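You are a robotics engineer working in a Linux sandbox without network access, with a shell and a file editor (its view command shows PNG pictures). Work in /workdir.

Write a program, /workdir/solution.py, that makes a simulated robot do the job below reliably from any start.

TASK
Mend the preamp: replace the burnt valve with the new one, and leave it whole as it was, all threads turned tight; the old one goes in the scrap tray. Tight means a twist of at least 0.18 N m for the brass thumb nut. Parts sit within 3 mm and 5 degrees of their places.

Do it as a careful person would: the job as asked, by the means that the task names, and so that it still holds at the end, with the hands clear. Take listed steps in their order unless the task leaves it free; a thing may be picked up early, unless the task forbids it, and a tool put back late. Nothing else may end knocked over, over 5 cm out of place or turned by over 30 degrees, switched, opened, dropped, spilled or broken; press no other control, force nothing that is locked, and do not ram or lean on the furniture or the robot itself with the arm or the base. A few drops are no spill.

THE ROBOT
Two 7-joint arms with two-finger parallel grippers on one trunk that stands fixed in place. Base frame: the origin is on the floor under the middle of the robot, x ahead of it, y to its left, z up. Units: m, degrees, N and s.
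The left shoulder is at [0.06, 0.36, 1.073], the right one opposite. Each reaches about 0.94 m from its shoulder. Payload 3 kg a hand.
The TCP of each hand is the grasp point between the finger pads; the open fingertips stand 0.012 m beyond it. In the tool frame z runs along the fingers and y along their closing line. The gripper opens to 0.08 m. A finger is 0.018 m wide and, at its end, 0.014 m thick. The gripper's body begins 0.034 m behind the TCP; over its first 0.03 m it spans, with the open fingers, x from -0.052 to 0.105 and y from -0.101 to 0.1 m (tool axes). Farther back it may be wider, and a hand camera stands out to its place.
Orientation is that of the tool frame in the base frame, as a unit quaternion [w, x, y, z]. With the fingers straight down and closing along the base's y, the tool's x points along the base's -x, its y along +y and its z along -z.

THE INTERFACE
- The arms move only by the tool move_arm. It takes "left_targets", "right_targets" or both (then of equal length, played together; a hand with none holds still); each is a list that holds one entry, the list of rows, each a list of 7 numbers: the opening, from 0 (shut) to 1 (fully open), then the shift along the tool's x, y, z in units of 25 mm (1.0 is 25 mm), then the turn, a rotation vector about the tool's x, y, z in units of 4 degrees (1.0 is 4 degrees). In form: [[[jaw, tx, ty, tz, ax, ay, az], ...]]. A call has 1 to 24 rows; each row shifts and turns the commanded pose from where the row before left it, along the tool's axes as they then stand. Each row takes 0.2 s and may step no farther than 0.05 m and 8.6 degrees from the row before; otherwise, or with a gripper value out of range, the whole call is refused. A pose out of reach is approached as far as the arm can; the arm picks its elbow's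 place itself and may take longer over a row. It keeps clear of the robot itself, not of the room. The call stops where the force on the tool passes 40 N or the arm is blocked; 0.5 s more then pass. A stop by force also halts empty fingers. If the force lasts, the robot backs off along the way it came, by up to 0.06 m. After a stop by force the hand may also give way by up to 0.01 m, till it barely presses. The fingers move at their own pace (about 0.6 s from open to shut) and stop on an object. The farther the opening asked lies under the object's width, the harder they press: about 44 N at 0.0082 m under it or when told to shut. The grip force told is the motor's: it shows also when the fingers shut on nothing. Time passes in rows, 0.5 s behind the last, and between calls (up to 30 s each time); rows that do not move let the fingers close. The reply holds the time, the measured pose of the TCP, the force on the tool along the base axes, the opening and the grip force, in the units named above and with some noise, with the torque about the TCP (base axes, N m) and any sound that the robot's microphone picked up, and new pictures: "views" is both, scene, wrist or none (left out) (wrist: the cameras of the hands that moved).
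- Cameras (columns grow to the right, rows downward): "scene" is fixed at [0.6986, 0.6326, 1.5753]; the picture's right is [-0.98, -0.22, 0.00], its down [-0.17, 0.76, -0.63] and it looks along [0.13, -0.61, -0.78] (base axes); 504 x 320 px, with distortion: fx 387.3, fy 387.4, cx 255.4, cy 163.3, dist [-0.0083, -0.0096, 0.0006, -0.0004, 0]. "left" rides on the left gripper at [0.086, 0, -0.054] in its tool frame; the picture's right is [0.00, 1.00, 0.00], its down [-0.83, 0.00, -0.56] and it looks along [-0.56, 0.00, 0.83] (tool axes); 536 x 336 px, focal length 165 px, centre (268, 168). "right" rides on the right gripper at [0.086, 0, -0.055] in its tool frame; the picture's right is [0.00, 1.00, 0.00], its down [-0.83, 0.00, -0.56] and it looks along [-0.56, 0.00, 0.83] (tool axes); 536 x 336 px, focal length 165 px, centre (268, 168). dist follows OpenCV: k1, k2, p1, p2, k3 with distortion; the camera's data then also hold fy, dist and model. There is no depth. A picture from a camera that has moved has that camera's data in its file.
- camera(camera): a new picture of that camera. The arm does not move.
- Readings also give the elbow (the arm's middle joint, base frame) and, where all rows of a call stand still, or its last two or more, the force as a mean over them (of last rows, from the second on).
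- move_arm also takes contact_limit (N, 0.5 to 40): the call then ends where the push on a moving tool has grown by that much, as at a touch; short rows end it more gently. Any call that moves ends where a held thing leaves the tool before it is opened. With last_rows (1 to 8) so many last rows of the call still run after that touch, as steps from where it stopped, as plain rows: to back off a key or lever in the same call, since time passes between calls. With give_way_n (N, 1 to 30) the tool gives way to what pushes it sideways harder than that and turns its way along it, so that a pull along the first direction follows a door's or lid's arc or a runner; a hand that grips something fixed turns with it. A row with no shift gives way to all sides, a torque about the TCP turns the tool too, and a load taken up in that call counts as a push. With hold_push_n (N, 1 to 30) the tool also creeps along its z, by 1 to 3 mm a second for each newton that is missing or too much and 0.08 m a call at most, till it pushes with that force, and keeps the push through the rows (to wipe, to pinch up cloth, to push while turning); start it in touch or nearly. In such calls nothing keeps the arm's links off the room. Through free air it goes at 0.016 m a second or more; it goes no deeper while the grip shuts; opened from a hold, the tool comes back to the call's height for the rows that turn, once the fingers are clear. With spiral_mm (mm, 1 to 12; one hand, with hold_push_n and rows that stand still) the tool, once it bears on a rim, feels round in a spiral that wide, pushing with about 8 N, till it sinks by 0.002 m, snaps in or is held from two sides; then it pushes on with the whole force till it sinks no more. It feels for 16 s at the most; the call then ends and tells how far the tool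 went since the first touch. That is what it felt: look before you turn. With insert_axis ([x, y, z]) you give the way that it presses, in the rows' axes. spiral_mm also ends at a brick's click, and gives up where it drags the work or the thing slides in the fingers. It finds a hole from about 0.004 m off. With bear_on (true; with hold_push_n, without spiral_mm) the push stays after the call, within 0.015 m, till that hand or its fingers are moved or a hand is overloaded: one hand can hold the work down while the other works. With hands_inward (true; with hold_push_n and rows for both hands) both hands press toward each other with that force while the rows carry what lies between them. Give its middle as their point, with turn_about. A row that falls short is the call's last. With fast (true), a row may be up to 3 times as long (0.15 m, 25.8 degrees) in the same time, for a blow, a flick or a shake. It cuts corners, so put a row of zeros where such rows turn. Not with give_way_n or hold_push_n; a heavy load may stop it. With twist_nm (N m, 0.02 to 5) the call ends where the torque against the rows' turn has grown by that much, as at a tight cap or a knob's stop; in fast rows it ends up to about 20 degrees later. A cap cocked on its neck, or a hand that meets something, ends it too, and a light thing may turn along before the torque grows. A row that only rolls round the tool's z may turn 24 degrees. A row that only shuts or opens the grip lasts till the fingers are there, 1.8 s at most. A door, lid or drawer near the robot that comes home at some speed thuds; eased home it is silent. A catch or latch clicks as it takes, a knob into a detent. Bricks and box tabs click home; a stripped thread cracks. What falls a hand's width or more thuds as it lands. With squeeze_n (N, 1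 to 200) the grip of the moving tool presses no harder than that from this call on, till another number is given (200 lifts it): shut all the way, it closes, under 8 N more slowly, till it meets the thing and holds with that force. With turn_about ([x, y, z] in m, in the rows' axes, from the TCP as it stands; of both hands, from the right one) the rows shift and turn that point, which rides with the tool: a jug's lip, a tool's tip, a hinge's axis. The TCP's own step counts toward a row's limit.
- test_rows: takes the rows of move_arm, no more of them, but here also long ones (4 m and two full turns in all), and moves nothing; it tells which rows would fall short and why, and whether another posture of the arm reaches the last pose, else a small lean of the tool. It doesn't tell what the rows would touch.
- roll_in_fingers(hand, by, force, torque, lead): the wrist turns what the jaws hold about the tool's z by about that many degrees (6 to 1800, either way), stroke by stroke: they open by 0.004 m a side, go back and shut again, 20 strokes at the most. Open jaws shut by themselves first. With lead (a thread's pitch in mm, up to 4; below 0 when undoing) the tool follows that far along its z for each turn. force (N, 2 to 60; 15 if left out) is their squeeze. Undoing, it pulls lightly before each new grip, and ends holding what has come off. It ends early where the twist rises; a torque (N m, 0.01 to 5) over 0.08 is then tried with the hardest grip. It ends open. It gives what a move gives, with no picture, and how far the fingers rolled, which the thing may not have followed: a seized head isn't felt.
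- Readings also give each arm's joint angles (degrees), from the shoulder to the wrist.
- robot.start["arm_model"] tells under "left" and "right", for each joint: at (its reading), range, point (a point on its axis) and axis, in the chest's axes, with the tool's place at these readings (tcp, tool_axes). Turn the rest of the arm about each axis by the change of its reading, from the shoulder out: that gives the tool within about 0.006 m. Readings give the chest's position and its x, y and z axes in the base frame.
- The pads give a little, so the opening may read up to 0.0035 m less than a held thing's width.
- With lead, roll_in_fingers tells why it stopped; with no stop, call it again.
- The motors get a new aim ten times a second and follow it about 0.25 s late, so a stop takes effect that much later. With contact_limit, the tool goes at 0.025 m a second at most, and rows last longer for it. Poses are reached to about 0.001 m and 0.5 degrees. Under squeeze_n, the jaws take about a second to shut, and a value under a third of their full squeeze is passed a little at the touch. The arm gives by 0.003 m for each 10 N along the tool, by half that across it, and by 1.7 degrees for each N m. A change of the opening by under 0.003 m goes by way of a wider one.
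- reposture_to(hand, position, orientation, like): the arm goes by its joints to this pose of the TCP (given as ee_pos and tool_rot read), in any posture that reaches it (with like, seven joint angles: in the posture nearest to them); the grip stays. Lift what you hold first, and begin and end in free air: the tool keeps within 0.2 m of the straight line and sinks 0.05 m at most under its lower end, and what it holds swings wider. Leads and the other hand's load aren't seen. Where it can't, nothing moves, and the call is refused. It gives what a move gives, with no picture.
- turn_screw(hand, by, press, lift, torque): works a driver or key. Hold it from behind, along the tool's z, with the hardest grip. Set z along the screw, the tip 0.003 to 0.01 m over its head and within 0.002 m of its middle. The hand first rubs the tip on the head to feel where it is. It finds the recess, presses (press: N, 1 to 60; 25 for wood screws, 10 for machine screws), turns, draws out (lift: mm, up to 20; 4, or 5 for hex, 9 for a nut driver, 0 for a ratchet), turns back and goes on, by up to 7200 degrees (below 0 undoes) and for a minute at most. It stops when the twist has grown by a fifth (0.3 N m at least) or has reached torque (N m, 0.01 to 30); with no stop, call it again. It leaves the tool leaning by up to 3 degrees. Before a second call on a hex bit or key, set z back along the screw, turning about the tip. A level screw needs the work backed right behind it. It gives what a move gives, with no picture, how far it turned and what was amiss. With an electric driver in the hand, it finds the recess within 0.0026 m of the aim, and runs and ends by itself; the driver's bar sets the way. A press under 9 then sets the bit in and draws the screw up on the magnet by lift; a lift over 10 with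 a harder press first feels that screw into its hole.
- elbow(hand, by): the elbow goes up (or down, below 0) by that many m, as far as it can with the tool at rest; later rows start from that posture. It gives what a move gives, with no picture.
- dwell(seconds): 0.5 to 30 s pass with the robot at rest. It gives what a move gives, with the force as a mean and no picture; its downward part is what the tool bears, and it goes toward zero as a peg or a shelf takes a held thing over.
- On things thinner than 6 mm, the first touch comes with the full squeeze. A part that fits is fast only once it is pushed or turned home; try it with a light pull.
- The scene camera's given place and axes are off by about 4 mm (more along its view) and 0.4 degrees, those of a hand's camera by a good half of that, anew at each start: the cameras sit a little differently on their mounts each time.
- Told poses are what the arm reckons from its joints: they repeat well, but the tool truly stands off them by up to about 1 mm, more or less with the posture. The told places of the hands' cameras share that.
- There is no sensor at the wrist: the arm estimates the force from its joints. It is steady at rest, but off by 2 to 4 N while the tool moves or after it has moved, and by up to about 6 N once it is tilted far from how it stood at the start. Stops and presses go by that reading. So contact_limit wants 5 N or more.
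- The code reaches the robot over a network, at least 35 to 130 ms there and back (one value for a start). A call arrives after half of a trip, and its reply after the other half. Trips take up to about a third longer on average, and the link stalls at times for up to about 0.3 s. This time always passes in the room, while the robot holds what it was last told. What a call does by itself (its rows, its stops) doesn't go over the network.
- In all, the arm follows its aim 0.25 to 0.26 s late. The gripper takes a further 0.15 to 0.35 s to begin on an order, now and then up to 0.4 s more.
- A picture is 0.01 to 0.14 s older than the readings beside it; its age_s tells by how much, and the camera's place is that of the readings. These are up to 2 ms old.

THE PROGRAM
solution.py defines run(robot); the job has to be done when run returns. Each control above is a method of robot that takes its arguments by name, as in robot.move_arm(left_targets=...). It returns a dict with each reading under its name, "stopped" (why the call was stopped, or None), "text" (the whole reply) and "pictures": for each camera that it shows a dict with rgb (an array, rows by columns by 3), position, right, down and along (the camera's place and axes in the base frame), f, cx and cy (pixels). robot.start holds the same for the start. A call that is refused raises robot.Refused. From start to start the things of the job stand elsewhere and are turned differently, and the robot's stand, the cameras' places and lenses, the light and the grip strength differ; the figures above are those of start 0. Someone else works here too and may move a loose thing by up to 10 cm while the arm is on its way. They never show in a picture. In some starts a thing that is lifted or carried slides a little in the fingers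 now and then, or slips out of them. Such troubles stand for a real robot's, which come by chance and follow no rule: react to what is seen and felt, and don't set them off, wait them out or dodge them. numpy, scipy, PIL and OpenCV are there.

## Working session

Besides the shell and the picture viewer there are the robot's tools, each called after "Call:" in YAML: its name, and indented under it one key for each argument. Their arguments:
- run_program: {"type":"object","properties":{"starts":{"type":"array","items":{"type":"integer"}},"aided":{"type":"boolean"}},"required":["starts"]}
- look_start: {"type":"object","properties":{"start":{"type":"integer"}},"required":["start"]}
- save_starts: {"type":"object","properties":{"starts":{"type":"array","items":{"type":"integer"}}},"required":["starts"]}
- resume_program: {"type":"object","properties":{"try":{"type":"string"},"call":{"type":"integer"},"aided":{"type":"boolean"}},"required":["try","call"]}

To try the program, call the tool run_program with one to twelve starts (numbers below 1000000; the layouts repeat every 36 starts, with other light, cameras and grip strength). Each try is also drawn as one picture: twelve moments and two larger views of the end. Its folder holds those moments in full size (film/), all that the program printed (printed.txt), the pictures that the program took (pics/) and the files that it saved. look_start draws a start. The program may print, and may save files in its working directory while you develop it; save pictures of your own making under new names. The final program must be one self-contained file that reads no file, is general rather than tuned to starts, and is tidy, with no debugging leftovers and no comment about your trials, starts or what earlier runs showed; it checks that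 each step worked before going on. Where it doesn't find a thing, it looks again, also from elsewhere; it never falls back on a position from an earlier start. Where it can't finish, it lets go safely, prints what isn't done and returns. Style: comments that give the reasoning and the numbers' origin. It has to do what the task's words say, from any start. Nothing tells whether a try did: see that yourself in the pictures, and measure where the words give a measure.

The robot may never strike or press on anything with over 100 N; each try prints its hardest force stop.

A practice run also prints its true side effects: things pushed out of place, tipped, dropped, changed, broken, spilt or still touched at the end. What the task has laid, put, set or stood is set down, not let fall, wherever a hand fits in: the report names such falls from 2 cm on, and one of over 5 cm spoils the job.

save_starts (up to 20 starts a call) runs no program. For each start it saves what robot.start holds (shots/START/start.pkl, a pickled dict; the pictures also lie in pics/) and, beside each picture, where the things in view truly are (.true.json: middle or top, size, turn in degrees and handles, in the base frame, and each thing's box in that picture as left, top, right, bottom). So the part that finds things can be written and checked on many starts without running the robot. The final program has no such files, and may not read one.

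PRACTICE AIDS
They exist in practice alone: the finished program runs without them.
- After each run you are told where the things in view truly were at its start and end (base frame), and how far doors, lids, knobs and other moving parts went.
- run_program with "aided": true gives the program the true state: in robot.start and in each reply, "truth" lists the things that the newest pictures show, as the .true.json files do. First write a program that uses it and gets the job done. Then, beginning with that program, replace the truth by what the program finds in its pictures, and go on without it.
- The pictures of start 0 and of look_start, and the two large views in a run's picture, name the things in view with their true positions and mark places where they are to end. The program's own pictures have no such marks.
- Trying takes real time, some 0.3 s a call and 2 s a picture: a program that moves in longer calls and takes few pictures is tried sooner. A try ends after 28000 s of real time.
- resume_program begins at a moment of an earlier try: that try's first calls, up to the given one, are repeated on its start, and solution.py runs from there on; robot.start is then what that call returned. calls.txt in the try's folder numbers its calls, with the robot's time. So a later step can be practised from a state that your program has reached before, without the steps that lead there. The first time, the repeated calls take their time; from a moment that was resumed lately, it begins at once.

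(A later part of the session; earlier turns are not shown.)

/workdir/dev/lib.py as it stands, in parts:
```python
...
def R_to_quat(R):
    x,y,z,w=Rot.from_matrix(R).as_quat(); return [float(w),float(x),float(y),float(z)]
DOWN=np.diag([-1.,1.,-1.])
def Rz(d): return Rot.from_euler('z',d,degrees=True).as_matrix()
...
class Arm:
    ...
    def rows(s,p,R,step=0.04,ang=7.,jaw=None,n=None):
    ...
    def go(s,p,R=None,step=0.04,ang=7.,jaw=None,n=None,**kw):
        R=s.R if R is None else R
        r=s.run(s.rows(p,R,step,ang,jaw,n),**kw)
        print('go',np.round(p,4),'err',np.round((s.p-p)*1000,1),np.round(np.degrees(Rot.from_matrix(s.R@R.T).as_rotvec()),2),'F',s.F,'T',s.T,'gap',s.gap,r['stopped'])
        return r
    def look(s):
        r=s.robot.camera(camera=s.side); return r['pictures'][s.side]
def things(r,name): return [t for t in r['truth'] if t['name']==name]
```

Call:
run_program:
  starts: [0]
  aided: true

```text
start 0: the program ran to its end; ended at 14 s after 19 calls; force stops 0; side effects: none; picture: runs/003_start0/film.png
truly, at the start (base frame, m): preamp middle [0.81, 0.107, 0.777], turned -98.0 degrees; valve cage middle [0.78, 0.131, 0.811], turned -98.0 degrees; new valve middle [0.815, 0.333, 0.75], turned -100.0 degrees; valve shield can middle [0.78, 0.131, 0.807], turned -98.0 degrees; brass thumb nut middle [0.789, 0.197, 0.787], turned -98.0 degrees; brass thumb nut middle [0.77, 0.066, 0.787], turned -98.0 degrees; scrap tray top [0.801, -0.172, 0.724], turned -99.0 degrees; spare valve tray middle [0.815, 0.333, 0.729], turned -100.0 degrees; preamp gain knob middle [0.73, 0.126, 0.747], turned to 47.0 degrees (shut 0.0, open 300.0)
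truly, at the end (base frame, m): preamp middle [0.81, 0.107, 0.777], turned -98.0 degrees; valve cage middle [0.78, 0.131, 0.811], turned -98.0 degrees; new valve middle [0.815, 0.333, 0.75], turned -100.0 degrees; valve shield can middle [0.78, 0.131, 0.807], turned -98.0 degrees; brass thumb nut middle [0.789, 0.197, 0.787], turned -98.0 degrees; brass thumb nut middle [0.77, 0.066, 0.787], turned -98.0 degrees; scrap tray top [0.801, -0.172, 0.724], turned -99.0 degrees; spare valve tray middle [0.815, 0.333, 0.729], turned -100.0 degrees; preamp gain knob middle [0.73, 0.126, 0.747], turned to 47.0 degrees (shut 0.0, open 300.0); preamp bass knob middle [0.724, 0.081, 0.747], turned to 65.0 degrees (shut 0.0, open 300.0); preamp level knob middle [0.717, 0.037, 0.747], turned to 83.0 degrees (shut 0.0, open 300.0); orange t-shirt middle [1.048, 0.572, 0.755], its own corners (two of the hem, then the upper outer ends) [[1.053, 0.652, 0.722], [1.071, 0.576, 0.721], [0.95, 0.555, 0.721], [1.121, 0.632, 0.723]], the middle of its top edge [0.996, 0.48, 0.722], 17% lying open; blue patch plug middle [1.201, 0.399, 0.732], turned 0.0 degrees; preamp leaflet middle [1.153, 0.093, 0.853], turned -95.0 degrees
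truly, parts that move: preamp gain knob turns from 0 (shut) to 300 (open) degrees: 47 at the start, 47 to 47 on the way, 47 at the end; preamp bass knob turns from 0 (shut) to 300 (open) degrees: 65 at the start, 65 to 65 on the way, 65 at the end; preamp level knob turns from 0 (shut) to 300 (open) degrees: 83 at the start, 83 to 83 on the way, 83 at the end
top_z': [0.779, 0.795]}, {'name': 'brass thumb nut', 'centre': [0.77, 0.066, 0.787], 'size': [0.026, 0.026, 0.016], 'yaw': -98.0, 'tilt': 0, 'foot_top_z': [0.779, 0.795]}, {'name': 'scrap tray', 'top': [0.801, -0.172, 0.724], 'size': [0.124, 0.094], 'yaw': -99.0}, {'name': 'spare valve tray', 'centre': [0.815, 0.333, 0.729], 'size': [0.1, 0.1, 0.019], 'yaw': -100.0, 'tilt': 0, 'foot_top_z': [0.72, 0.739]}, {'name': 'preamp gain knob', 'centre': [0.73, 0.126, 0.747], 'handles': [[0.729, 0.126, 0.747]], 'moves': 'turns', 'axis': [0.99, -0.14, 0.0], 'pivot': [0.737, 0.125, 0.747], 'now': 47.0, 'shut_open': [0.0, 300.0]}]
go [0.85 0.2  1.  ] err [-0.6 -0.2  0.5] [0.09 0.29 0.14] F [-1.1 -0.3  0. ] T [-0.31 -0.17  0.11] gap 0.08 None
go [0.93 0.2  0.98] err [-0.6  0.3 -0.1] [ 0.   -0.29  0.  ] F [-2.1 -0.6 -0.2] T [-0.11 -0.17  0.14] gap 0.08 None
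go [0.93 0.1  0.98] err [-0.9 99.1  0.4] [ 0.   -0.41  0.  ] F [-1.1  0.6 -0.2] T [-0.19 -0.09  0.01] gap 0.08 None
go [0.93 0.   0.98] err [ -2.7 189.7   0.3] [ 0.   -0.41  0.  ] F [-1.  -0.1 -1.1] T [-0.2  -0.14  0.08] gap 0.08 None
go [0.76 0.13 0.95] err [-0.8  0.9 -0.1] [ 0.   -0.34 -0.11] F [-0.1  0.2  0.1] T [-0.15  0.01  0.38] gap 0.08 None
go [0.76 0.13 0.88] err [ 0.5 -0.4 -0.1] [-0.23  0.23 -0.11] F [-1.1 -0.1  0.2] T [-0.16 -0.21  0.05] gap 0.08 None
go [0.78 0.2  0.88] err [-1.1 -0.9 -0.1] [0.   0.23 0.11] F [ 0.6 -0.8 -0.7] T [-0.24 -0.08  0.23] gap 0.08 None
go [0.8   0.333 0.88 ] err [ 0.4  0.8 -0.1] [ 0.11 -0.11  0.  ] F [-0.2 -2.4 -0.5] T [ 0.   -0.03  0.07] gap 0.08 None
go [0.8   0.333 0.8  ] err [0.9 0.3 1. ] [ 0.23 -0.23  0.  ] F [-0.5 -0.9 -0.9] T [-0.11 -0.17  0.2 ] gap 0.08 None
t: 13.6
left_ee_pos: [0.8009, 0.3333, 0.801]
left_tool_rot: [0.002, 0.0, 1.0, 0.002]
left_force: [-0.5, -0.9, -0.9]
left_torque: [-0.11, -0.17, 0.2]
left_finger_gap: 0.08
left_gripper_force: 0.1
left_joint angles: [4.2, 54.5, -2.9, 75.4, 2.8, 50.1, 0.8]
left_elbow: [0.365, 0.342, 1.1899]
right_ee_pos: [0.508, -0.1591, 1.1257]
right_tool_rot: [0.0, 0.0, 1.0, 0.0]
right_force: [0.1, -1.7, -0.1]
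right_torque: [0.17, 0.08, 0.03]
right_finger_gap: 0.08
right_gripper_force: 0.2
right_joint angles: [17.1, -11.9, 6.6, 123.7, 1.4, 68.1, 23.0]
right_elbow: [0.072, -0.3459, 1.3991]
left joints allow a turn about the tool's z of: [230.0, -130.0]
chest position: [-0.0001, -0.0001, 1.0731]
chest axes: [[1.0, 0.0, 0.0002], [0.0, 1.0, 0.0001], [-0.0002, -0.0001, 1.0]]
dict_keys(['stopped', 'text', 'taken', 'truth', 'pictures']) taken
```

```bash
cd /workdir; ls runs/003_start0 runs/003_start0/pics; cat runs/003_start0/calls.txt | cut -c1-200; cat > dev/mont.py <<'E'
import sys
from PIL import Image
import numpy as np
# mont.py out cols scale rot files...
out,cols,scale,rot=sys.argv[1],int(sys.argv[2]),float(sys.argv[3]),int(sys.argv[4])
ims=[Image.open(f).convert('RGB') for f in sys.argv[5:]]
ims=[i.rotate(rot,expand=True).resize((int(i.width*scale),int(i.height*scale)),Image.LANCZOS) for i in ims]
w=max(i.width for i in ims);h=max(i.height for i in ims)
M=Image.new('RGB',(w*cols,h*((len(ims)+cols-1)//cols)))
for k,i in enumerate(ims): M.paste(i,(k%cols*w,k//cols*h))
M.save(out)
E
```

```text
runs/003_start0:
calls.txt
film
film.png
pics
printed.txt
solution.py

runs/003_start0/pics:
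000_left.json
000_left.png
000_right.json
000_right.png
000_scene.json
000_scene.png
002_left.json
002_left.png
004_left.json
004_left.png
007_left.json
007_left.png
009_left.json
009_left.png
011_left.json
011_left.png
013_left.json
013_left.png
016_left.json
016_left.png
018_left.json
018_left.png
020_left.json
020_left.png
021_scene.json
021_scene.png
1 2.4 s move_arm
2 2.5 s camera
3 4.2 s move_arm
4 4.3 s camera
5 5.3 s move_arm
6 5.4 s camera
7 6.5 s move_arm
8 6.6 s camera
9 8.5 s move_arm
10 8.7 s camera
11 9.7 s move_arm
12 9.8 s camera
13 10.8 s move_arm
14 11.0 s camera
15 12.4 s move_arm
16 12.6 s camera
17 13.6 s move_arm
18 13.7 s camera
19 13.8 s camera
```

```bash
cd /workdir; P=runs/003_start0/pics; python3 dev/mont.py v.png 1 3 180 $P/009_left.png;  python3 dev/mont.py v2.png 2 1.8 180 $P/011_left.png $P/013_left.png $P/016_left.png $P/020_left.png
```

```text
(no output)
```

View /workdir/v.png

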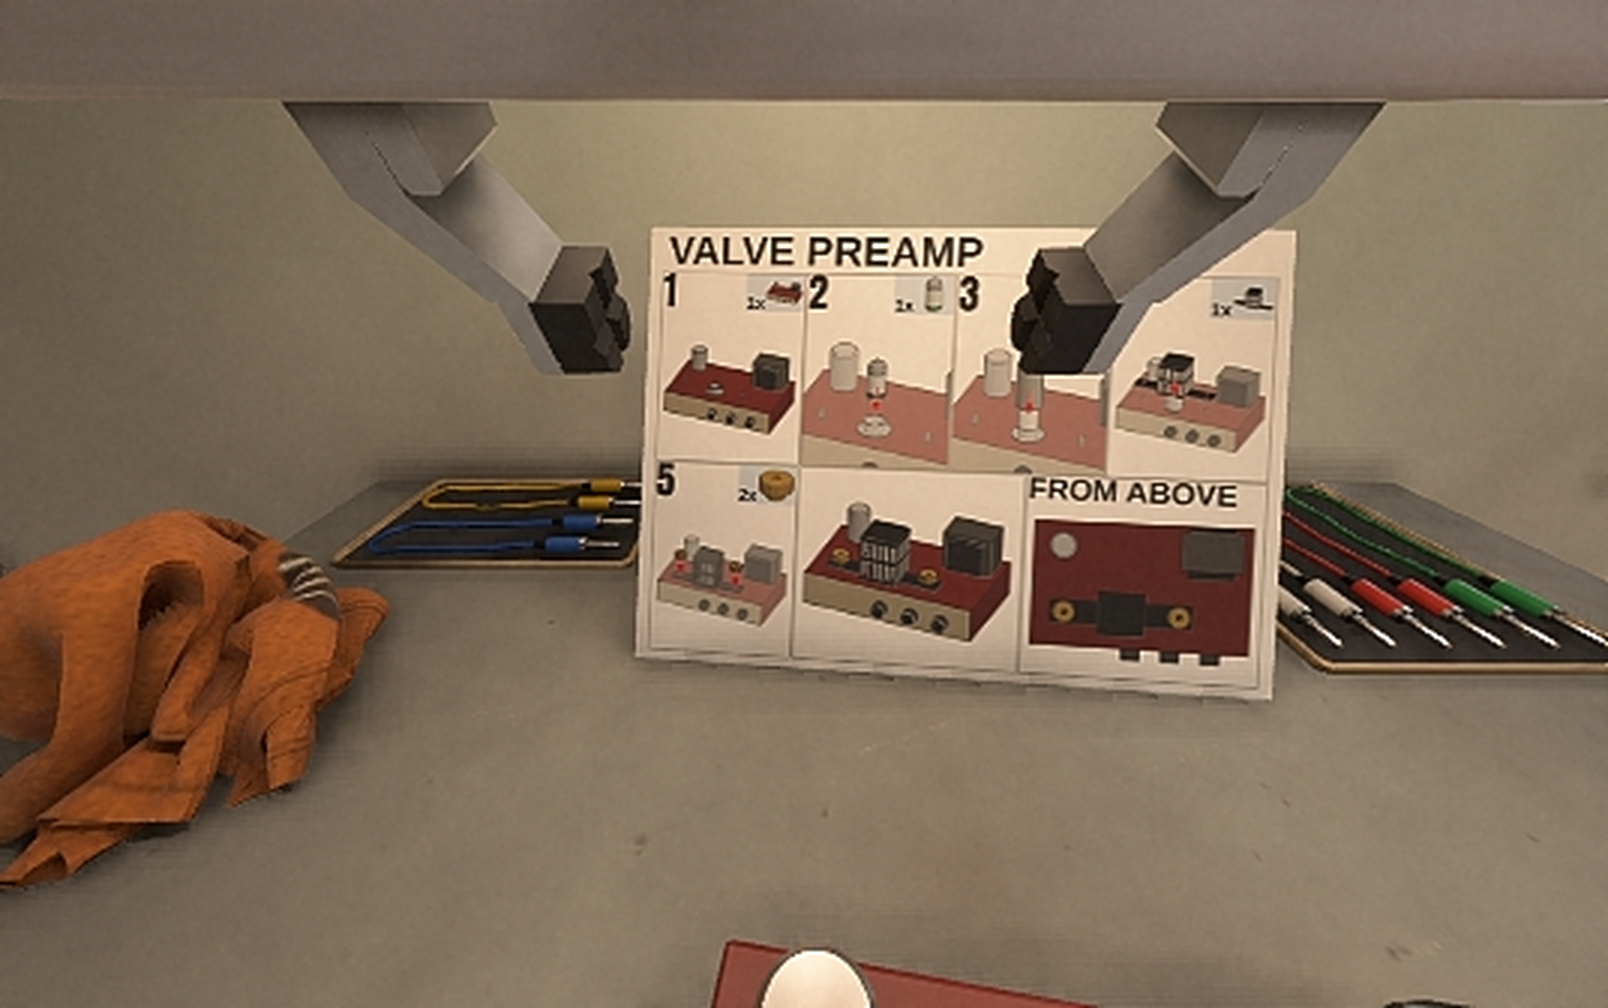

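View /workdir/v2.png

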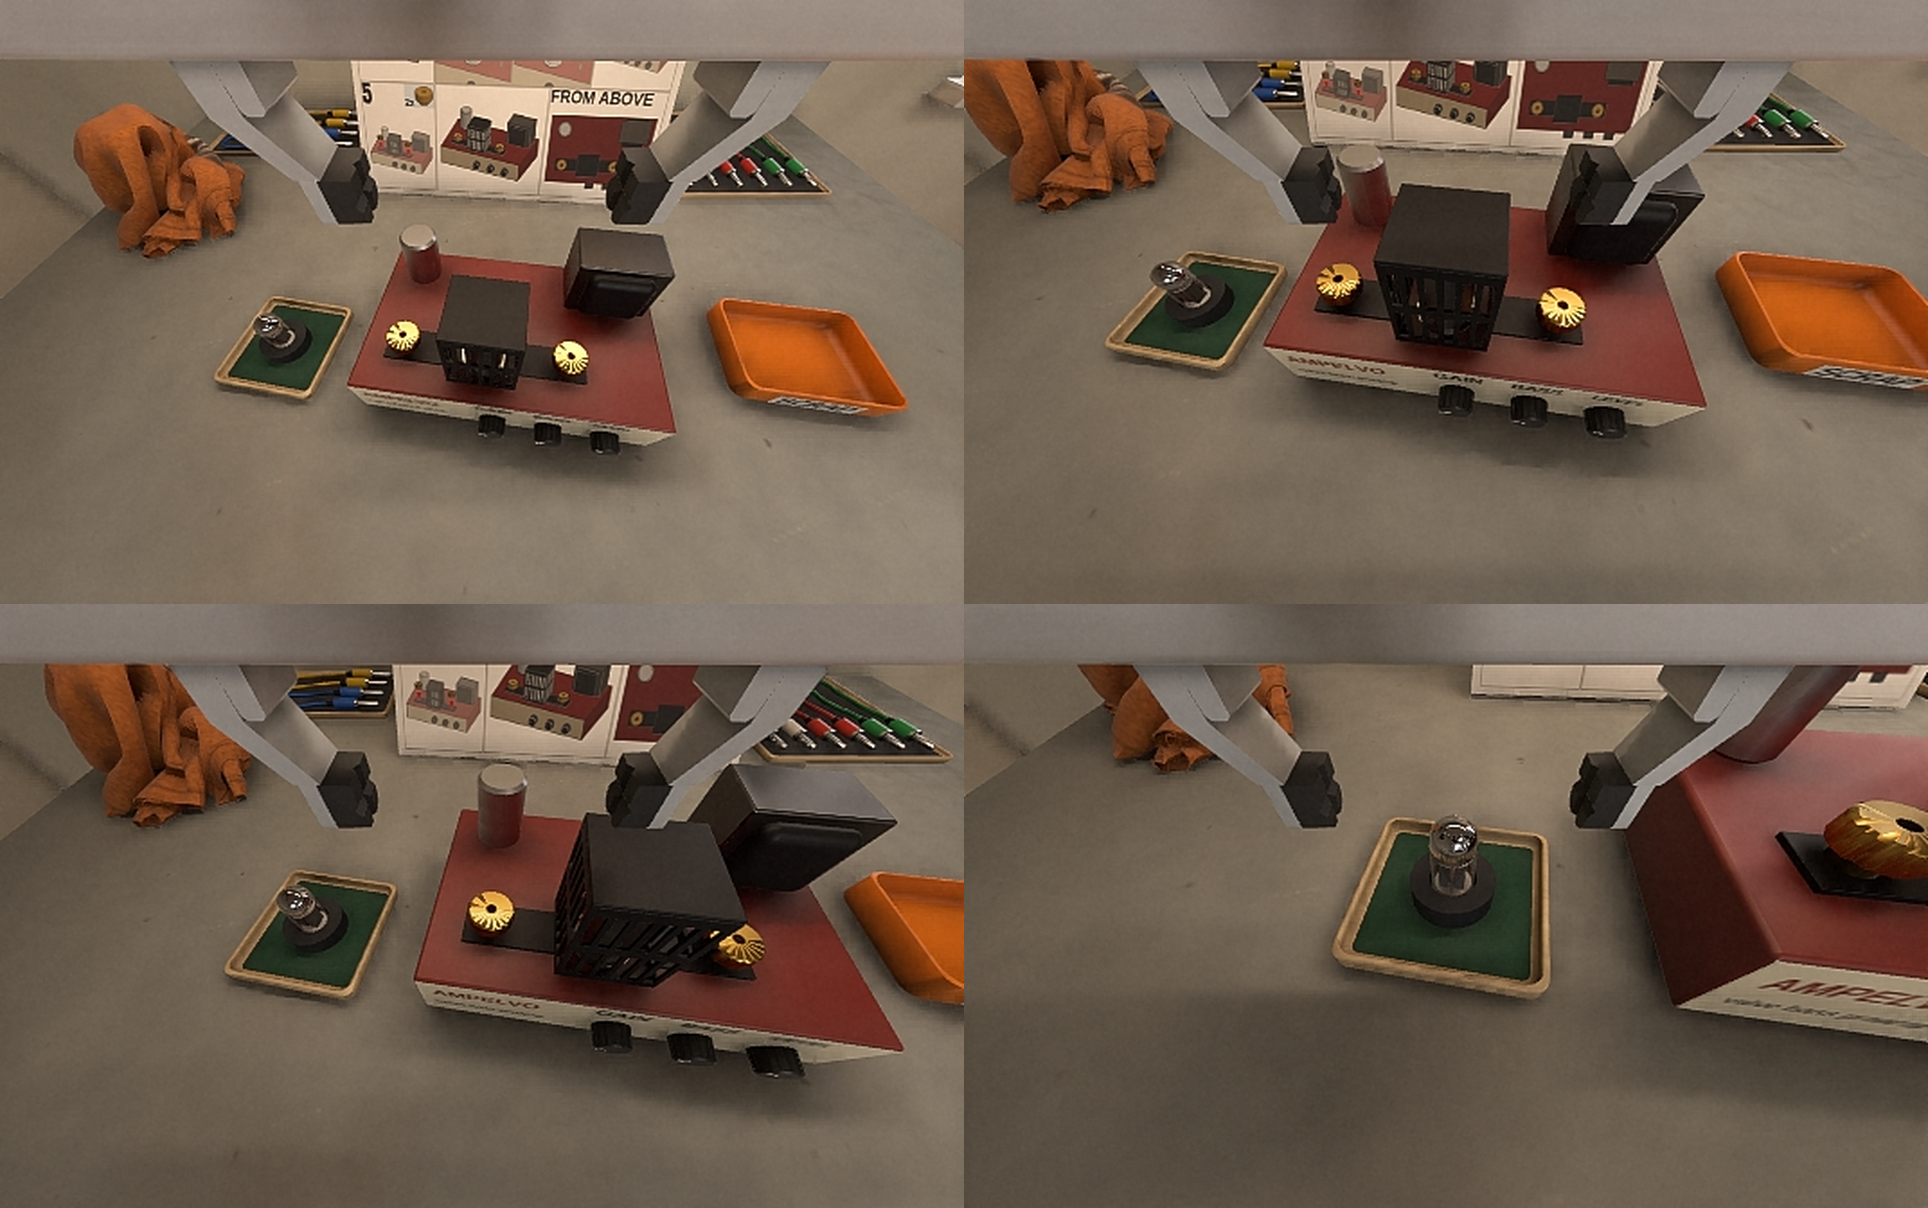

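```bash
cd /workdir; cat > dev/e2.py <<'E'
def camR(along,up):
    # tool orientation that makes camera look along `along`, with tool -x roughly toward `up`
    a=np.array(along,float);a/=np.linalg.norm(a)
    d=np.array(up,float); d-=a*(d@a); d/=np.linalg.norm(d)   # picture's down
    r=np.cross(d,a)
    Cb=np.c_[r,d,a]
    Ct=np.c_[[0,1,0],[-0.8269,0,-0.5623],[-0.5623,0,0.8269]]
    return Cb@Ct.T
def campose(pos,along,up):
    R=camR(along,up); return np.array(pos)-R@np.array([0.086,0,-0.054]),R
def run(robot):
    L=Arm(robot,'left'); Rr=Arm(robot,'right')
    L.go([0.55,0.25,1.05],DOWN,jaw=0.4)
    p,R=campose([0.55,-0.08,1.09],[0,1,0],[0,0,1])
    print(robot.reposture_to(hand='right',position=list(p),orientation=R_to_quat(R))['text'])
    Rr.look()
    L.go([0.55,0.15,1.05],Rz(90)@DOWN,jaw=0.4)
    Rr.look()
    L.go([0.55,0.15,1.05],Rz(-90)@DOWN,jaw=0.4)
    Rr.look()
    L.go([0.55,0.15,1.05],DOWN,jaw=0.4)
    Rr.look()
    robot.reposture_to(hand='right',position=[0.5,-0.3,1.1],orientation=[0,0,1,0])
    # top view of preamp
    for c in ([0.81,0.107,1.0],[0.81,0.2,0.95],[0.81,0.02,0.95]):
        p,R=campose(c,[0,0,-1],[1,0,0])
        L.go(p,R,jaw=1); L.look()
    for c in ([0.93,0.15,0.95],[0.97,0.2,0.95],[0.97,0.1,0.95]):
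        p,R=campose(c,[1,0,-0.5],[0,0,-1])
        print(robot.test_rows(left_targets=[L.rows(p,R,n=1)])['text'])
    for c in ([0.93,0.15,0.93],[0.97,0.2,0.93],[0.99,0.15,0.93]):
        p,R=campose(c,[1,0,-0.1],[0,0,1])
        print(robot.test_rows(left_targets=[L.rows(p,R,n=1)])['text'])
E
cat dev/lib.py dev/e2.py > solution.py
```

```text
(no output)
```

Call:
run_program:
  starts: [0]
  aided: true

```text
start 0: the program ran to its end; ended at 27 s after 23 calls; force stops 0; side effects: none; picture: runs/004_start0/film.png
truly, at the start (base frame, m): preamp middle [0.81, 0.107, 0.777], turned -98.0 degrees; valve cage middle [0.78, 0.131, 0.811], turned -98.0 degrees; new valve middle [0.815, 0.333, 0.75], turned -100.0 degrees; valve shield can middle [0.78, 0.131, 0.807], turned -98.0 degrees; brass thumb nut middle [0.789, 0.197, 0.787], turned -98.0 degrees; brass thumb nut middle [0.77, 0.066, 0.787], turned -98.0 degrees; scrap tray top [0.801, -0.172, 0.724], turned -99.0 degrees; spare valve tray middle [0.815, 0.333, 0.729], turned -100.0 degrees; preamp gain knob middle [0.73, 0.126, 0.747], turned to 47.0 degrees (shut 0.0, open 300.0)
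truly, at the end (base frame, m): preamp middle [0.81, 0.107, 0.777], turned -98.0 degrees; valve cage middle [0.78, 0.131, 0.811], turned -98.0 degrees; new valve middle [0.815, 0.333, 0.75], turned -100.0 degrees; valve shield can middle [0.78, 0.131, 0.807], turned -98.0 degrees; brass thumb nut middle [0.789, 0.197, 0.787], turned -98.0 degrees; brass thumb nut middle [0.77, 0.066, 0.787], turned -98.0 degrees; scrap tray top [0.801, -0.172, 0.724], turned -99.0 degrees; preamp gain knob middle [0.73, 0.126, 0.747], turned to 47.0 degrees (shut 0.0, open 300.0); preamp bass knob middle [0.724, 0.081, 0.747], turned to 65.0 degrees (shut 0.0, open 300.0); preamp level knob middle [0.717, 0.037, 0.747], turned to 83.0 degrees (shut 0.0, open 300.0); spare valve tray middle [0.815, 0.333, 0.729], turned -100.0 degrees; scrap tray middle [0.801, -0.172, 0.734], turned -99.0 degrees; preamp leaflet middle [1.153, 0.093, 0.853], turned -95.0 degrees
truly, parts that move: preamp gain knob turns from 0 (shut) to 300 (open) degrees: 47 at the start, 47 to 47 on the way, 47 at the end; preamp bass knob turns from 0 (shut) to 300 (open) degrees: 65 at the start, 65 to 65 on the way, 65 at the end; preamp level knob turns from 0 (shut) to 300 (open) degrees: 83 at the start, 83 to 83 on the way, 83 at the end
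go [0.55 0.25 1.05] err [-0.5  0.4  0.6] [0.34 0.   0.34] F [-0.2  0.4 -0.5] T [-0.23 -0.07  0.24] gap 0.0317 None
t: 5.2
left_ee_pos: [0.5495, 0.2504, 1.0506]
left_tool_rot: [0.0, -0.002, 1.0, 0.001]
left_force: [-1.4, -0.2, -0.5]
left_torque: [-0.16, -0.15, 0.14]
left_finger_gap: 0.0317
left_gripper_force: 0.0
left_joint angles: [5.8, -6.5, 6.7, 129.3, 0.7, 57.2, 12.3]
left_elbow: [0.104, 0.346, 1.3959]
right_ee_pos: [0.5505, 0.0132, 1.1306]
right_tool_rot: [0.328, -0.625, 0.626, 0.331]
right_force: [-0.6, -2.5, 0.9]
right_torque: [-0.03, -0.16, 0.14]
right_finger_gap: 0.08
right_gripper_force: 0.0
right_joint angles: [26.8, 0.5, 1.0, 119.8, 68.2, 52.0, -103.8]
right_elbow: [0.1359, -0.3198, 1.3879]
chest position: [0.0002, -0.0, 1.0731]
chest axes: [[1.0, 0.0, -0.0001], [0.0, 1.0, 0.0], [0.0001, 0.0, 1.0]]
go [0.55 0.15 1.05] err [-0.6 -0.4  0.4] [-0.24 -0.08 -0.08] F [-0.1  0.8  0.3] T [-0.23  0.02  0.37] gap 0.0317 None
go [0.55 0.15 1.05] err [-0.1  0.1  0.7] [-0.32 -0.   -0.16] F [-0.5 -0.5 -0.4] T [-0.18 -0.24  0.25] gap 0.0317 None
go [0.55 0.15 1.05] err [-0.2  0.3 -0.3] [0.11 0.23 0.11] F [ 0.3 -1.7 -0.5] T [0.02 0.   0.09] gap 0.0317 None
go [0.8507 0.107  0.907 ] err [-109.9   15.2   51.9] [  0.15 -12.77  -0.29] F [-0.5 -0.2 -0.1] T [-0.1  -0.09  0.23] gap 0.08 None
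go [0.8507 0.2    0.857 ] err [-109.5  -76.8  101.5] [  0.15 -12.77  -0.29] F [-0.7 -0.5 -0.3] T [-0.17 -0.02  0.19] gap 0.08 None
go [0.8507 0.02   0.857 ] err [-109.8  103.   101.3] [  0.15 -12.65  -0.29] F [-0.8 -0.5 -0.5] T [-0.17 -0.09  0.2 ] gap 0.08 None
left hand would fall short: row 1 (row 1: the arm is stretched; short by 0.27 m and 179.0 degrees; no clear posture reaches the last pose from here)
left hand would fall short: row 1 (row 1: the arm is stretched; short by 0.316 m and 179.0 degrees; no clear posture reaches the last pose from here)
left hand would fall short: row 1 (row 1: the arm is stretched; short by 0.308 m and 179.0 degrees; no clear posture reaches the last pose from here)
left hand would fall short: row 1 (row 1: the arm is stretched; short by 0.14 m and 34.0 degrees; no clear posture reaches the last pose from here)
left hand would fall short: row 1 (row 1: the arm is stretched; short by 0.299 m and 64.0 degrees; no clear posture reaches the last pose from here)
left hand would fall short: row 1 (row 1: the arm is stretched; short by 0.338 m and 70.0 degrees; no clear posture reaches the last pose from here)
```

```bash
cd /workdir; P=runs/004_start0/pics; ls $P | grep png; python3 dev/mont.py v.png 2 1.8 180 $(ls $P/*_right.png | tail -n 4)
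```

```text
000_left.png
000_right.png
000_scene.png
004_right.png
006_right.png
010_right.png
012_right.png
016_left.png
018_left.png
020_left.png
```

View /workdir/v.png

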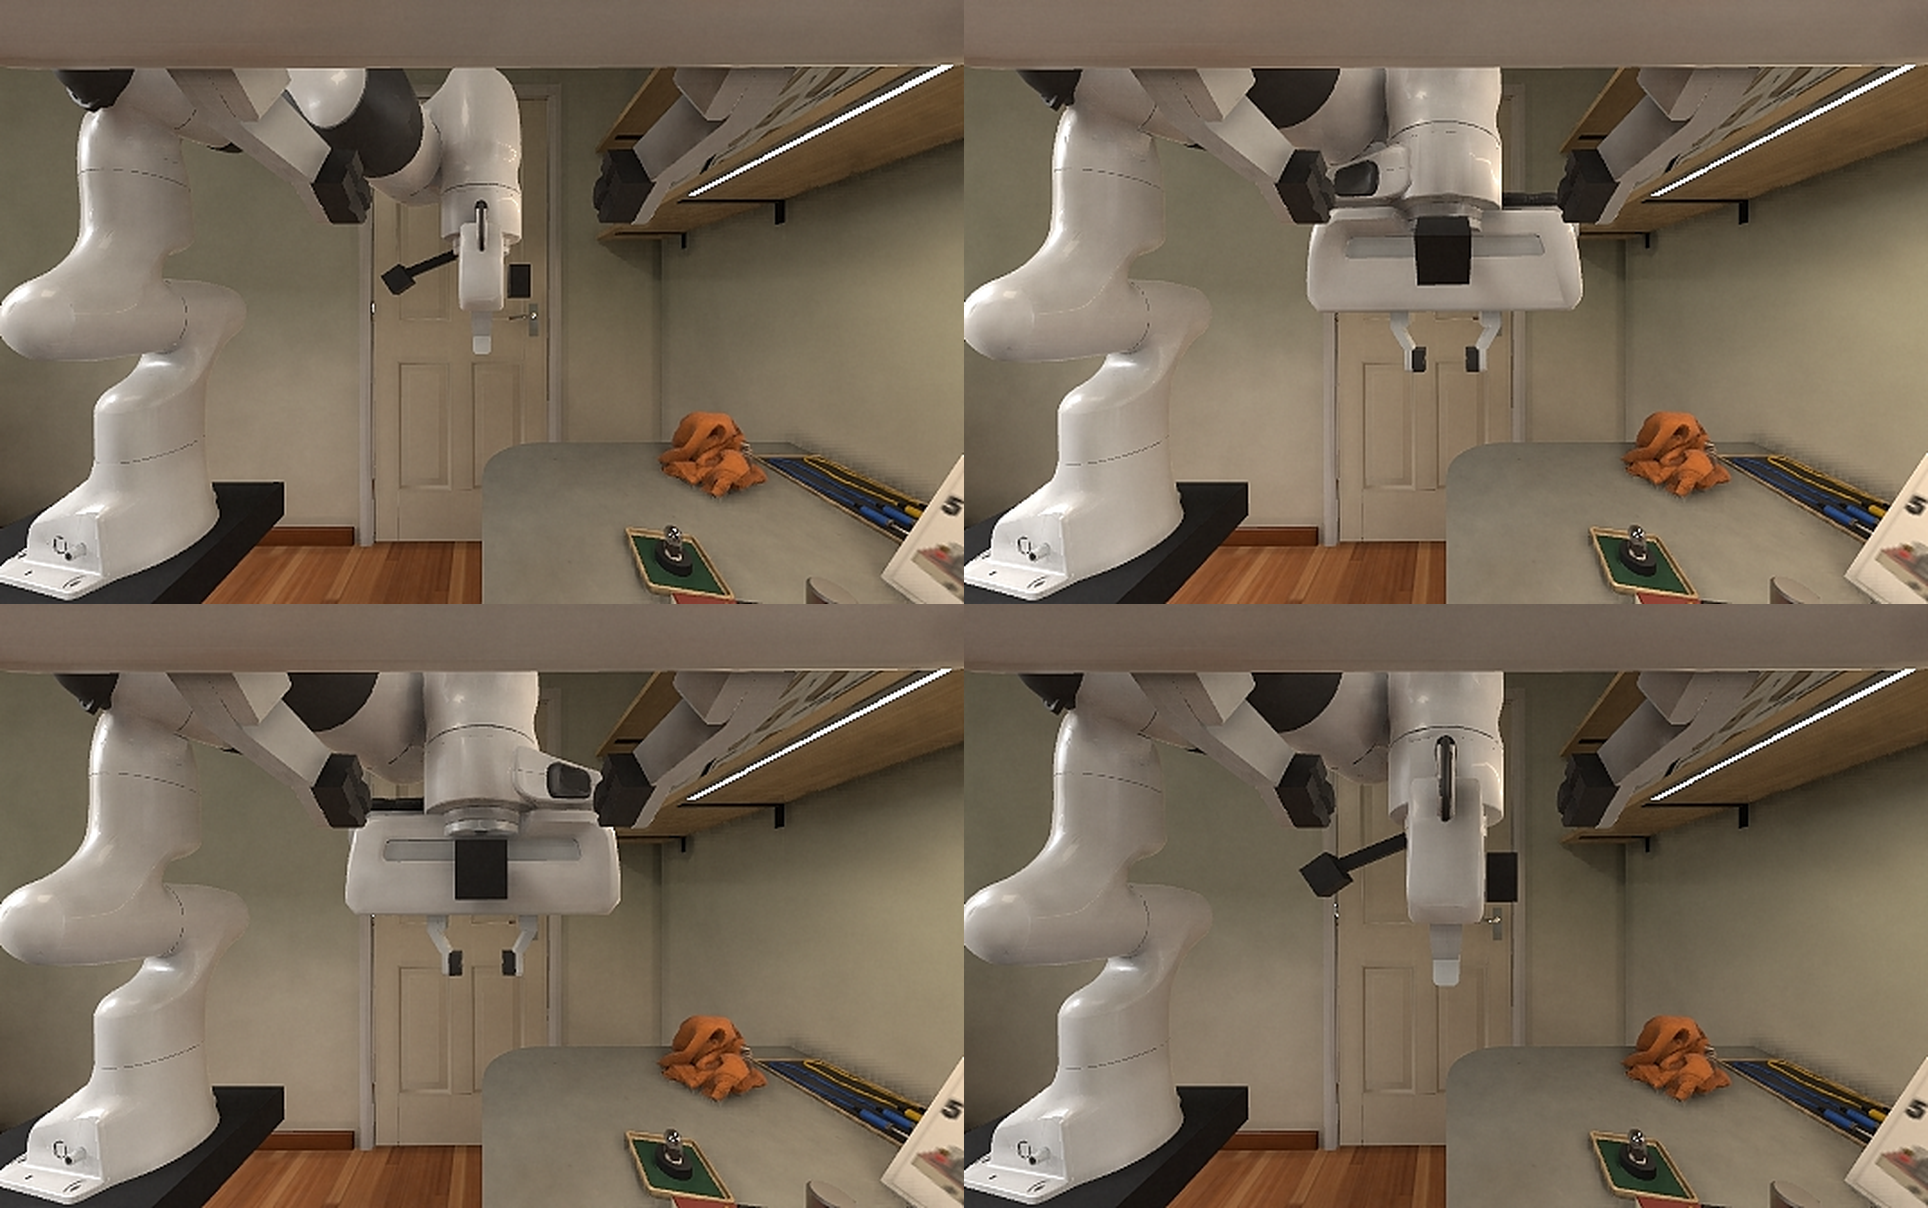

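```bash
cd /workdir; cat > dev/vis.py <<'E'
import json,numpy as np,cv2
from PIL import Image
def load(path):
    p=json.load(open(path.replace('.png','.json')))
    for k in ('position','right','down','along'): p[k]=np.array(p[k])
    p['rgb']=np.array(Image.open(path).convert('RGB')); return p
def proj(p,X):
    d=np.asarray(X,float)-p['position']; z=d@p['along']
    return np.stack([p['cx']+p['f']*(d@p['right'])/z,p['cy']+p.get('fy',p['f'])*(d@p['down'])/z],-1)
def ortho(p,c,yaw,z,w,h,res):
    a=np.radians(yaw); ex=np.array([np.cos(a),np.sin(a),0]); ey=np.array([-np.sin(a),np.cos(a),0])
    u=(np.arange(int(w/res))+.5)*res-w/2; v=h/2-(np.arange(int(h/res))+.5)*res
    X=np.array([c[0],c[1],z])+u[None,:,None]*ex+v[:,None,None]*ey
    m=(proj(p,X)-0.5).astype(np.float32)
    return cv2.remap(p['rgb'],m[...,0],m[...,1],cv2.INTER_CUBIC)
def grid(im,w,h,res,step=0.01):
    im=im.copy(); o=im.copy()
    for k in range(-30,31):
        x=int((k*step+w/2)/res); y=int((h/2-k*step)/res); col=(0,255,255) if k%5==0 else (0,160,0)
        cv2.line(o,(x,0),(x,im.shape[0]),col,1); cv2.line(o,(0,y),(im.shape[1],y),col,1)
    return cv2.addWeighted(im,.7,o,.3,0)
E
python3 - <<'E'
import sys; sys.path.insert(0,'dev')
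from vis import *
p=load('runs/003_start0/pics/011_left.png'); p2=load('runs/004_start0/pics/016_left.png')
ims=[]
for z in (0.776,0.834,0.846):
    ims.append(np.hstack([grid((255*(ortho(q,(0.81,0.107),-98,z,0.3,0.2,0.0004)/255.)**.6).astype(np.uint8),0.3,0.2,0.0004) for q in (p,p2)]))
Image.fromarray(np.vstack(ims)).save('v.png')
E
```

```text
(no output)
```

View /workdir/v.png

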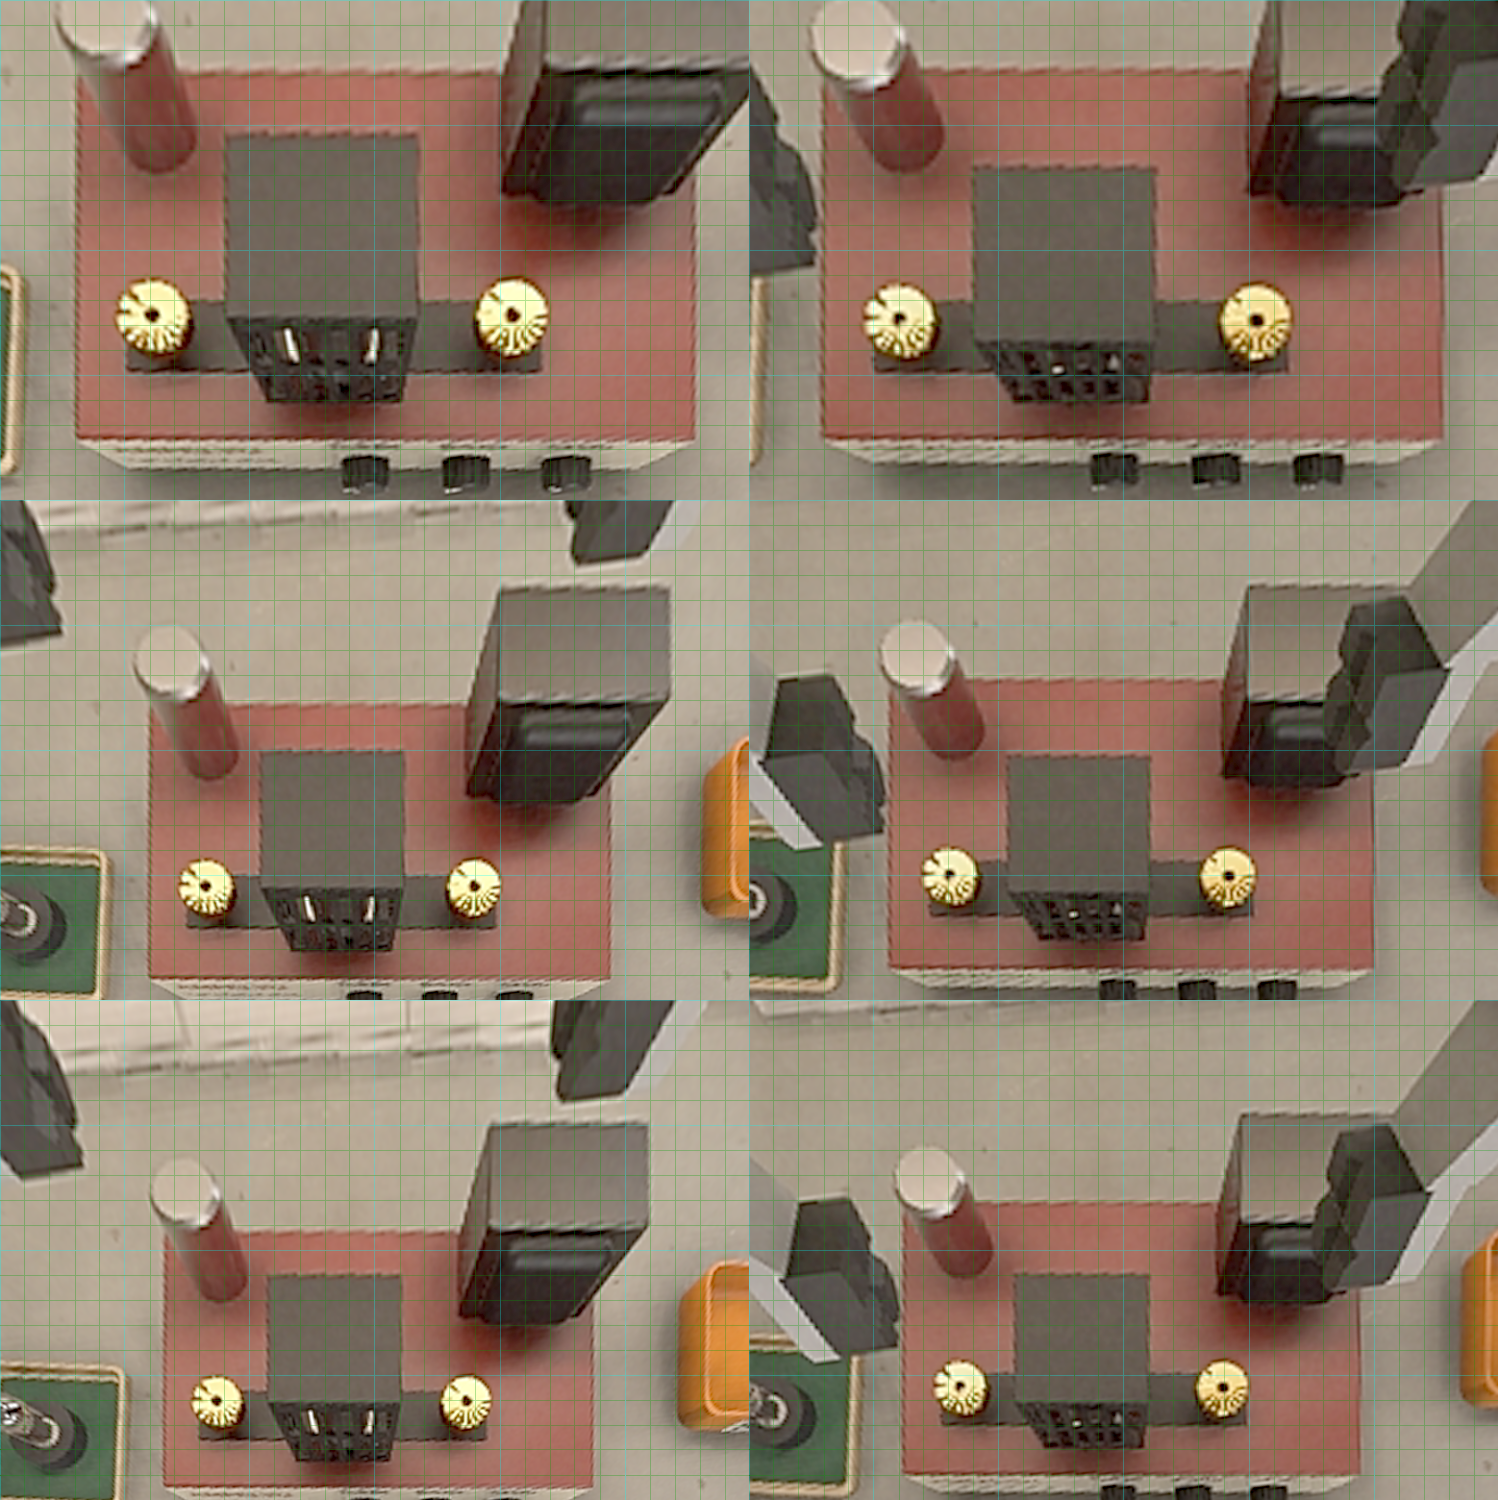

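```bash
cd /workdir; cat > dev/e3.py <<'E'
def run(robot):
    L=Arm(robot,'left')
    nuts=sorted([t['centre'] for t in things(robot.start,'brass thumb nut')],key=lambda c:-c[1])
    yaw=things(robot.start,'preamp')[0]['yaw']
    for k,n in enumerate(nuts):
        for d in ((0,-25,25,90) if k==0 else (0,-20,27)):
            R=Rz(yaw+d)@DOWN
            L.go([n[0],n[1],0.88],R,jaw=0.55)
            L.go([n[0],n[1],0.825],R)
            print('nut',k,'d',d)
            L.go([n[0],n[1],0.793],R,step=0.002,contact_limit=5)
            print('   z',L.p[2], robot.dwell(seconds=0.5)['left_force'])
            L.go([n[0],n[1],0.88],R)
E
cat dev/lib.py dev/e3.py > solution.py
```

```text
(no output)
```

Call:
run_program:
  starts: [0]
  aided: true

```text
start 0: the program ran to its end; ended at 62 s after 35 calls; force stops 0; side effects: none; picture: runs/005_start0/film.png
truly, at the start (base frame, m): preamp middle [0.81, 0.107, 0.777], turned -98.0 degrees; valve cage middle [0.78, 0.131, 0.811], turned -98.0 degrees; new valve middle [0.815, 0.333, 0.75], turned -100.0 degrees; valve shield can middle [0.78, 0.131, 0.807], turned -98.0 degrees; brass thumb nut middle [0.789, 0.197, 0.787], turned -98.0 degrees; brass thumb nut middle [0.77, 0.066, 0.787], turned -98.0 degrees; scrap tray top [0.801, -0.172, 0.724], turned -99.0 degrees; spare valve tray middle [0.815, 0.333, 0.729], turned -100.0 degrees; preamp gain knob middle [0.73, 0.126, 0.747], turned to 47.0 degrees (shut 0.0, open 300.0)
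truly, at the end (base frame, m): preamp middle [0.81, 0.107, 0.777], turned -98.0 degrees; valve cage middle [0.78, 0.131, 0.811], turned -98.0 degrees; new valve middle [0.815, 0.333, 0.75], turned -100.0 degrees; valve shield can middle [0.78, 0.131, 0.807], turned -98.0 degrees; brass thumb nut middle [0.789, 0.197, 0.787], turned -98.0 degrees; brass thumb nut middle [0.77, 0.066, 0.787], turned -98.0 degrees; scrap tray top [0.801, -0.172, 0.724], turned -99.0 degrees; preamp bass knob middle [0.724, 0.081, 0.747], turned to 65.0 degrees (shut 0.0, open 300.0); preamp level knob middle [0.717, 0.037, 0.747], turned to 83.0 degrees (shut 0.0, open 300.0); preamp gain knob middle [0.73, 0.126, 0.747], turned to 47.0 degrees (shut 0.0, open 300.0); scrap tray middle [0.801, -0.172, 0.734], turned -99.0 degrees; spare valve tray middle [0.815, 0.333, 0.729], turned -100.0 degrees; preamp leaflet middle [1.153, 0.093, 0.853], turned -95.0 degrees
truly, parts that move: preamp gain knob turns from 0 (shut) to 300 (open) degrees: 47 at the start, 47 to 47 on the way, 47 at the end; preamp bass knob turns from 0 (shut) to 300 (open) degrees: 65 at the start, 65 to 65 on the way, 65 at the end; preamp level knob turns from 0 (shut) to 300 (open) degrees: 83 at the start, 83 to 83 on the way, 83 at the end
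  0.3 -0.7] [0.12 0.11 0.2 ] F [-0.6 -1.4  0. ] T [-0.16 -0.11  0.19] gap 0.044 None
go [0.789 0.197 0.825] err [2.  2.7 6.2] [-0.59 -0.19  0.09] F [-1.3  6.2 11.1] T [-0.5  -0.07  0.11] gap 0.0432 None
nut 0 d 90
go [0.789 0.197 0.793] err [ 2.2  3.6 36.7] [-1.4  -0.25  0.09] F [-1.   2.7  1.4] T [-0.26 -0.07  0.03] gap 0.0437 stopped in row 4 (left hand): the force on the tool changed by as much as was asked; the commanded pose now lies on the row's line, as far along as the tool got
   z 0.8297 [-1.0, 3.5, 1.4]
go [0.789 0.197 0.88 ] err [ 0.4 -0.9 -1. ] [ 0.58  0.07 -0.15] F [ 0.8 -1.  -0.8] T [-0.09  0.    0.15] gap 0.044 None
go [0.77  0.066 0.88 ] err [ 0.3 -0.3  1.7] [-0.01 -0.16 -0.03] F [-0.5 -0.1 -0.4] T [-0.19  0.03  0.03] gap 0.044 None
go [0.77  0.066 0.825] err [0.3 0.  0.4] [-0.17 -0.15  0.13] F [-0.4  0.2 -0.1] T [-0.27  0.01  0.23] gap 0.044 None
nut 1 d 0
go [0.77  0.066 0.793] err [-0.2  0.5 13.5] [-0.18 -0.31  0.13] F [-0.3  1.1  1.2] T [-0.19 -0.02  0.19] gap 0.044 stopped in row 12 (left hand): the force on the tool changed by as much as was asked; the commanded pose now lies on the row's line, as far along as the tool got
   z 0.8065 [0.3, 0.6, 0.8]
go [0.77  0.066 0.88 ] err [ 0.7 -0.9 -0.2] [ 0.18  0.31 -0.28] F [ 0.  -0.9 -0.1] T [-0.24 -0.18  0.35] gap 0.044 None
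go [0.77  0.066 0.88 ] err [-0.6 -0.1  0.2] [0.   0.   0.01] F [-2.3 -0.4 -0.6] T [-0.23 -0.29  0.28] gap 0.044 None
go [0.77  0.066 0.825] err [0.4 0.  0.5] [-0.06  0.1   0.1 ] F [-1.2 -0.8  0.4] T [-0.23 -0.24  0.17] gap 0.044 None
nut 1 d -20
go [0.77  0.066 0.793] err [ 0.4  0.3 14.6] [-0.1  -0.06  0.26] F [-0.8  1.   0. ] T [-0.26 -0.13  0.21] gap 0.0439 stopped in row 12 (left hand): the force on the tool changed by as much as was asked; the commanded pose now lies on the row's line, as far along as the tool got
   z 0.8076 [-0.8, 1.3, 0.3]
go [0.77  0.066 0.88 ] err [-0.3 -0.2 -0.1] [0.  0.  0.1] F [-0.8 -0.5 -0.7] T [-0.16 -0.13  0.19] gap 0.044 None
go [0.77  0.066 0.88 ] err [-0.1  0.  -0.2] [ 0.07  0.09 -0.04] F [-0.1 -0.4  0.3] T [-0.17 -0.03  0.13] gap 0.044 None
go [0.77  0.066 0.825] err [ 0.1 -0.7  0.8] [ 0.07  0.09 -0.2 ] F [-0.3 -1.6  0.4] T [-0.05 -0.09  0.16] gap 0.044 None
nut 1 d 27
go [0.77  0.066 0.793] err [ 0.4  0.2 -0.1] [ 0.07  0.09 -0.2 ] F [-0.9 -1.2  0.9] T [-0.11 -0.33  0.2 ] gap 0.044 None
   z 0.7929 [-1.0, -0.7, 0.9]
go [0.77  0.066 0.88 ] err [-0.7  0.2  0. ] [ 0.09 -0.07  0.28] F [ 0.1 -0.6 -0.8] T [-0.12 -0.12  0.1 ] gap 0.044 None
```

```bash
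cd /workdir; grep -E "^nut|^   z" runs/005_start0/printed.txt; python3 dev/mont.py v.png 3 1 0 runs/005_start0/film/*.png; ls runs/005_start0/film
```

```text
nut 0 d 0
   z 0.801 [-1.0, 0.3, 1.7]
nut 0 d -25
   z 0.8011 [0.3, 0.3, 0.9]
nut 0 d 25
   z 0.8006 [-1.3, -0.2, 0.4]
nut 0 d 90
   z 0.8297 [-1.0, 3.5, 1.4]
nut 1 d 0
   z 0.8065 [0.3, 0.6, 0.8]
nut 1 d -20
   z 0.8076 [-0.8, 1.3, 0.3]
nut 1 d 27
   z 0.7929 [-1.0, -0.7, 0.9]
00_0s.png
01_9s.png
02_17s.png
03_22s.png
04_28s.png
05_33s.png
06_39s.png
07_44s.png
08_50s.png
09_56s.png
10_61s.png
11_62s.png
```

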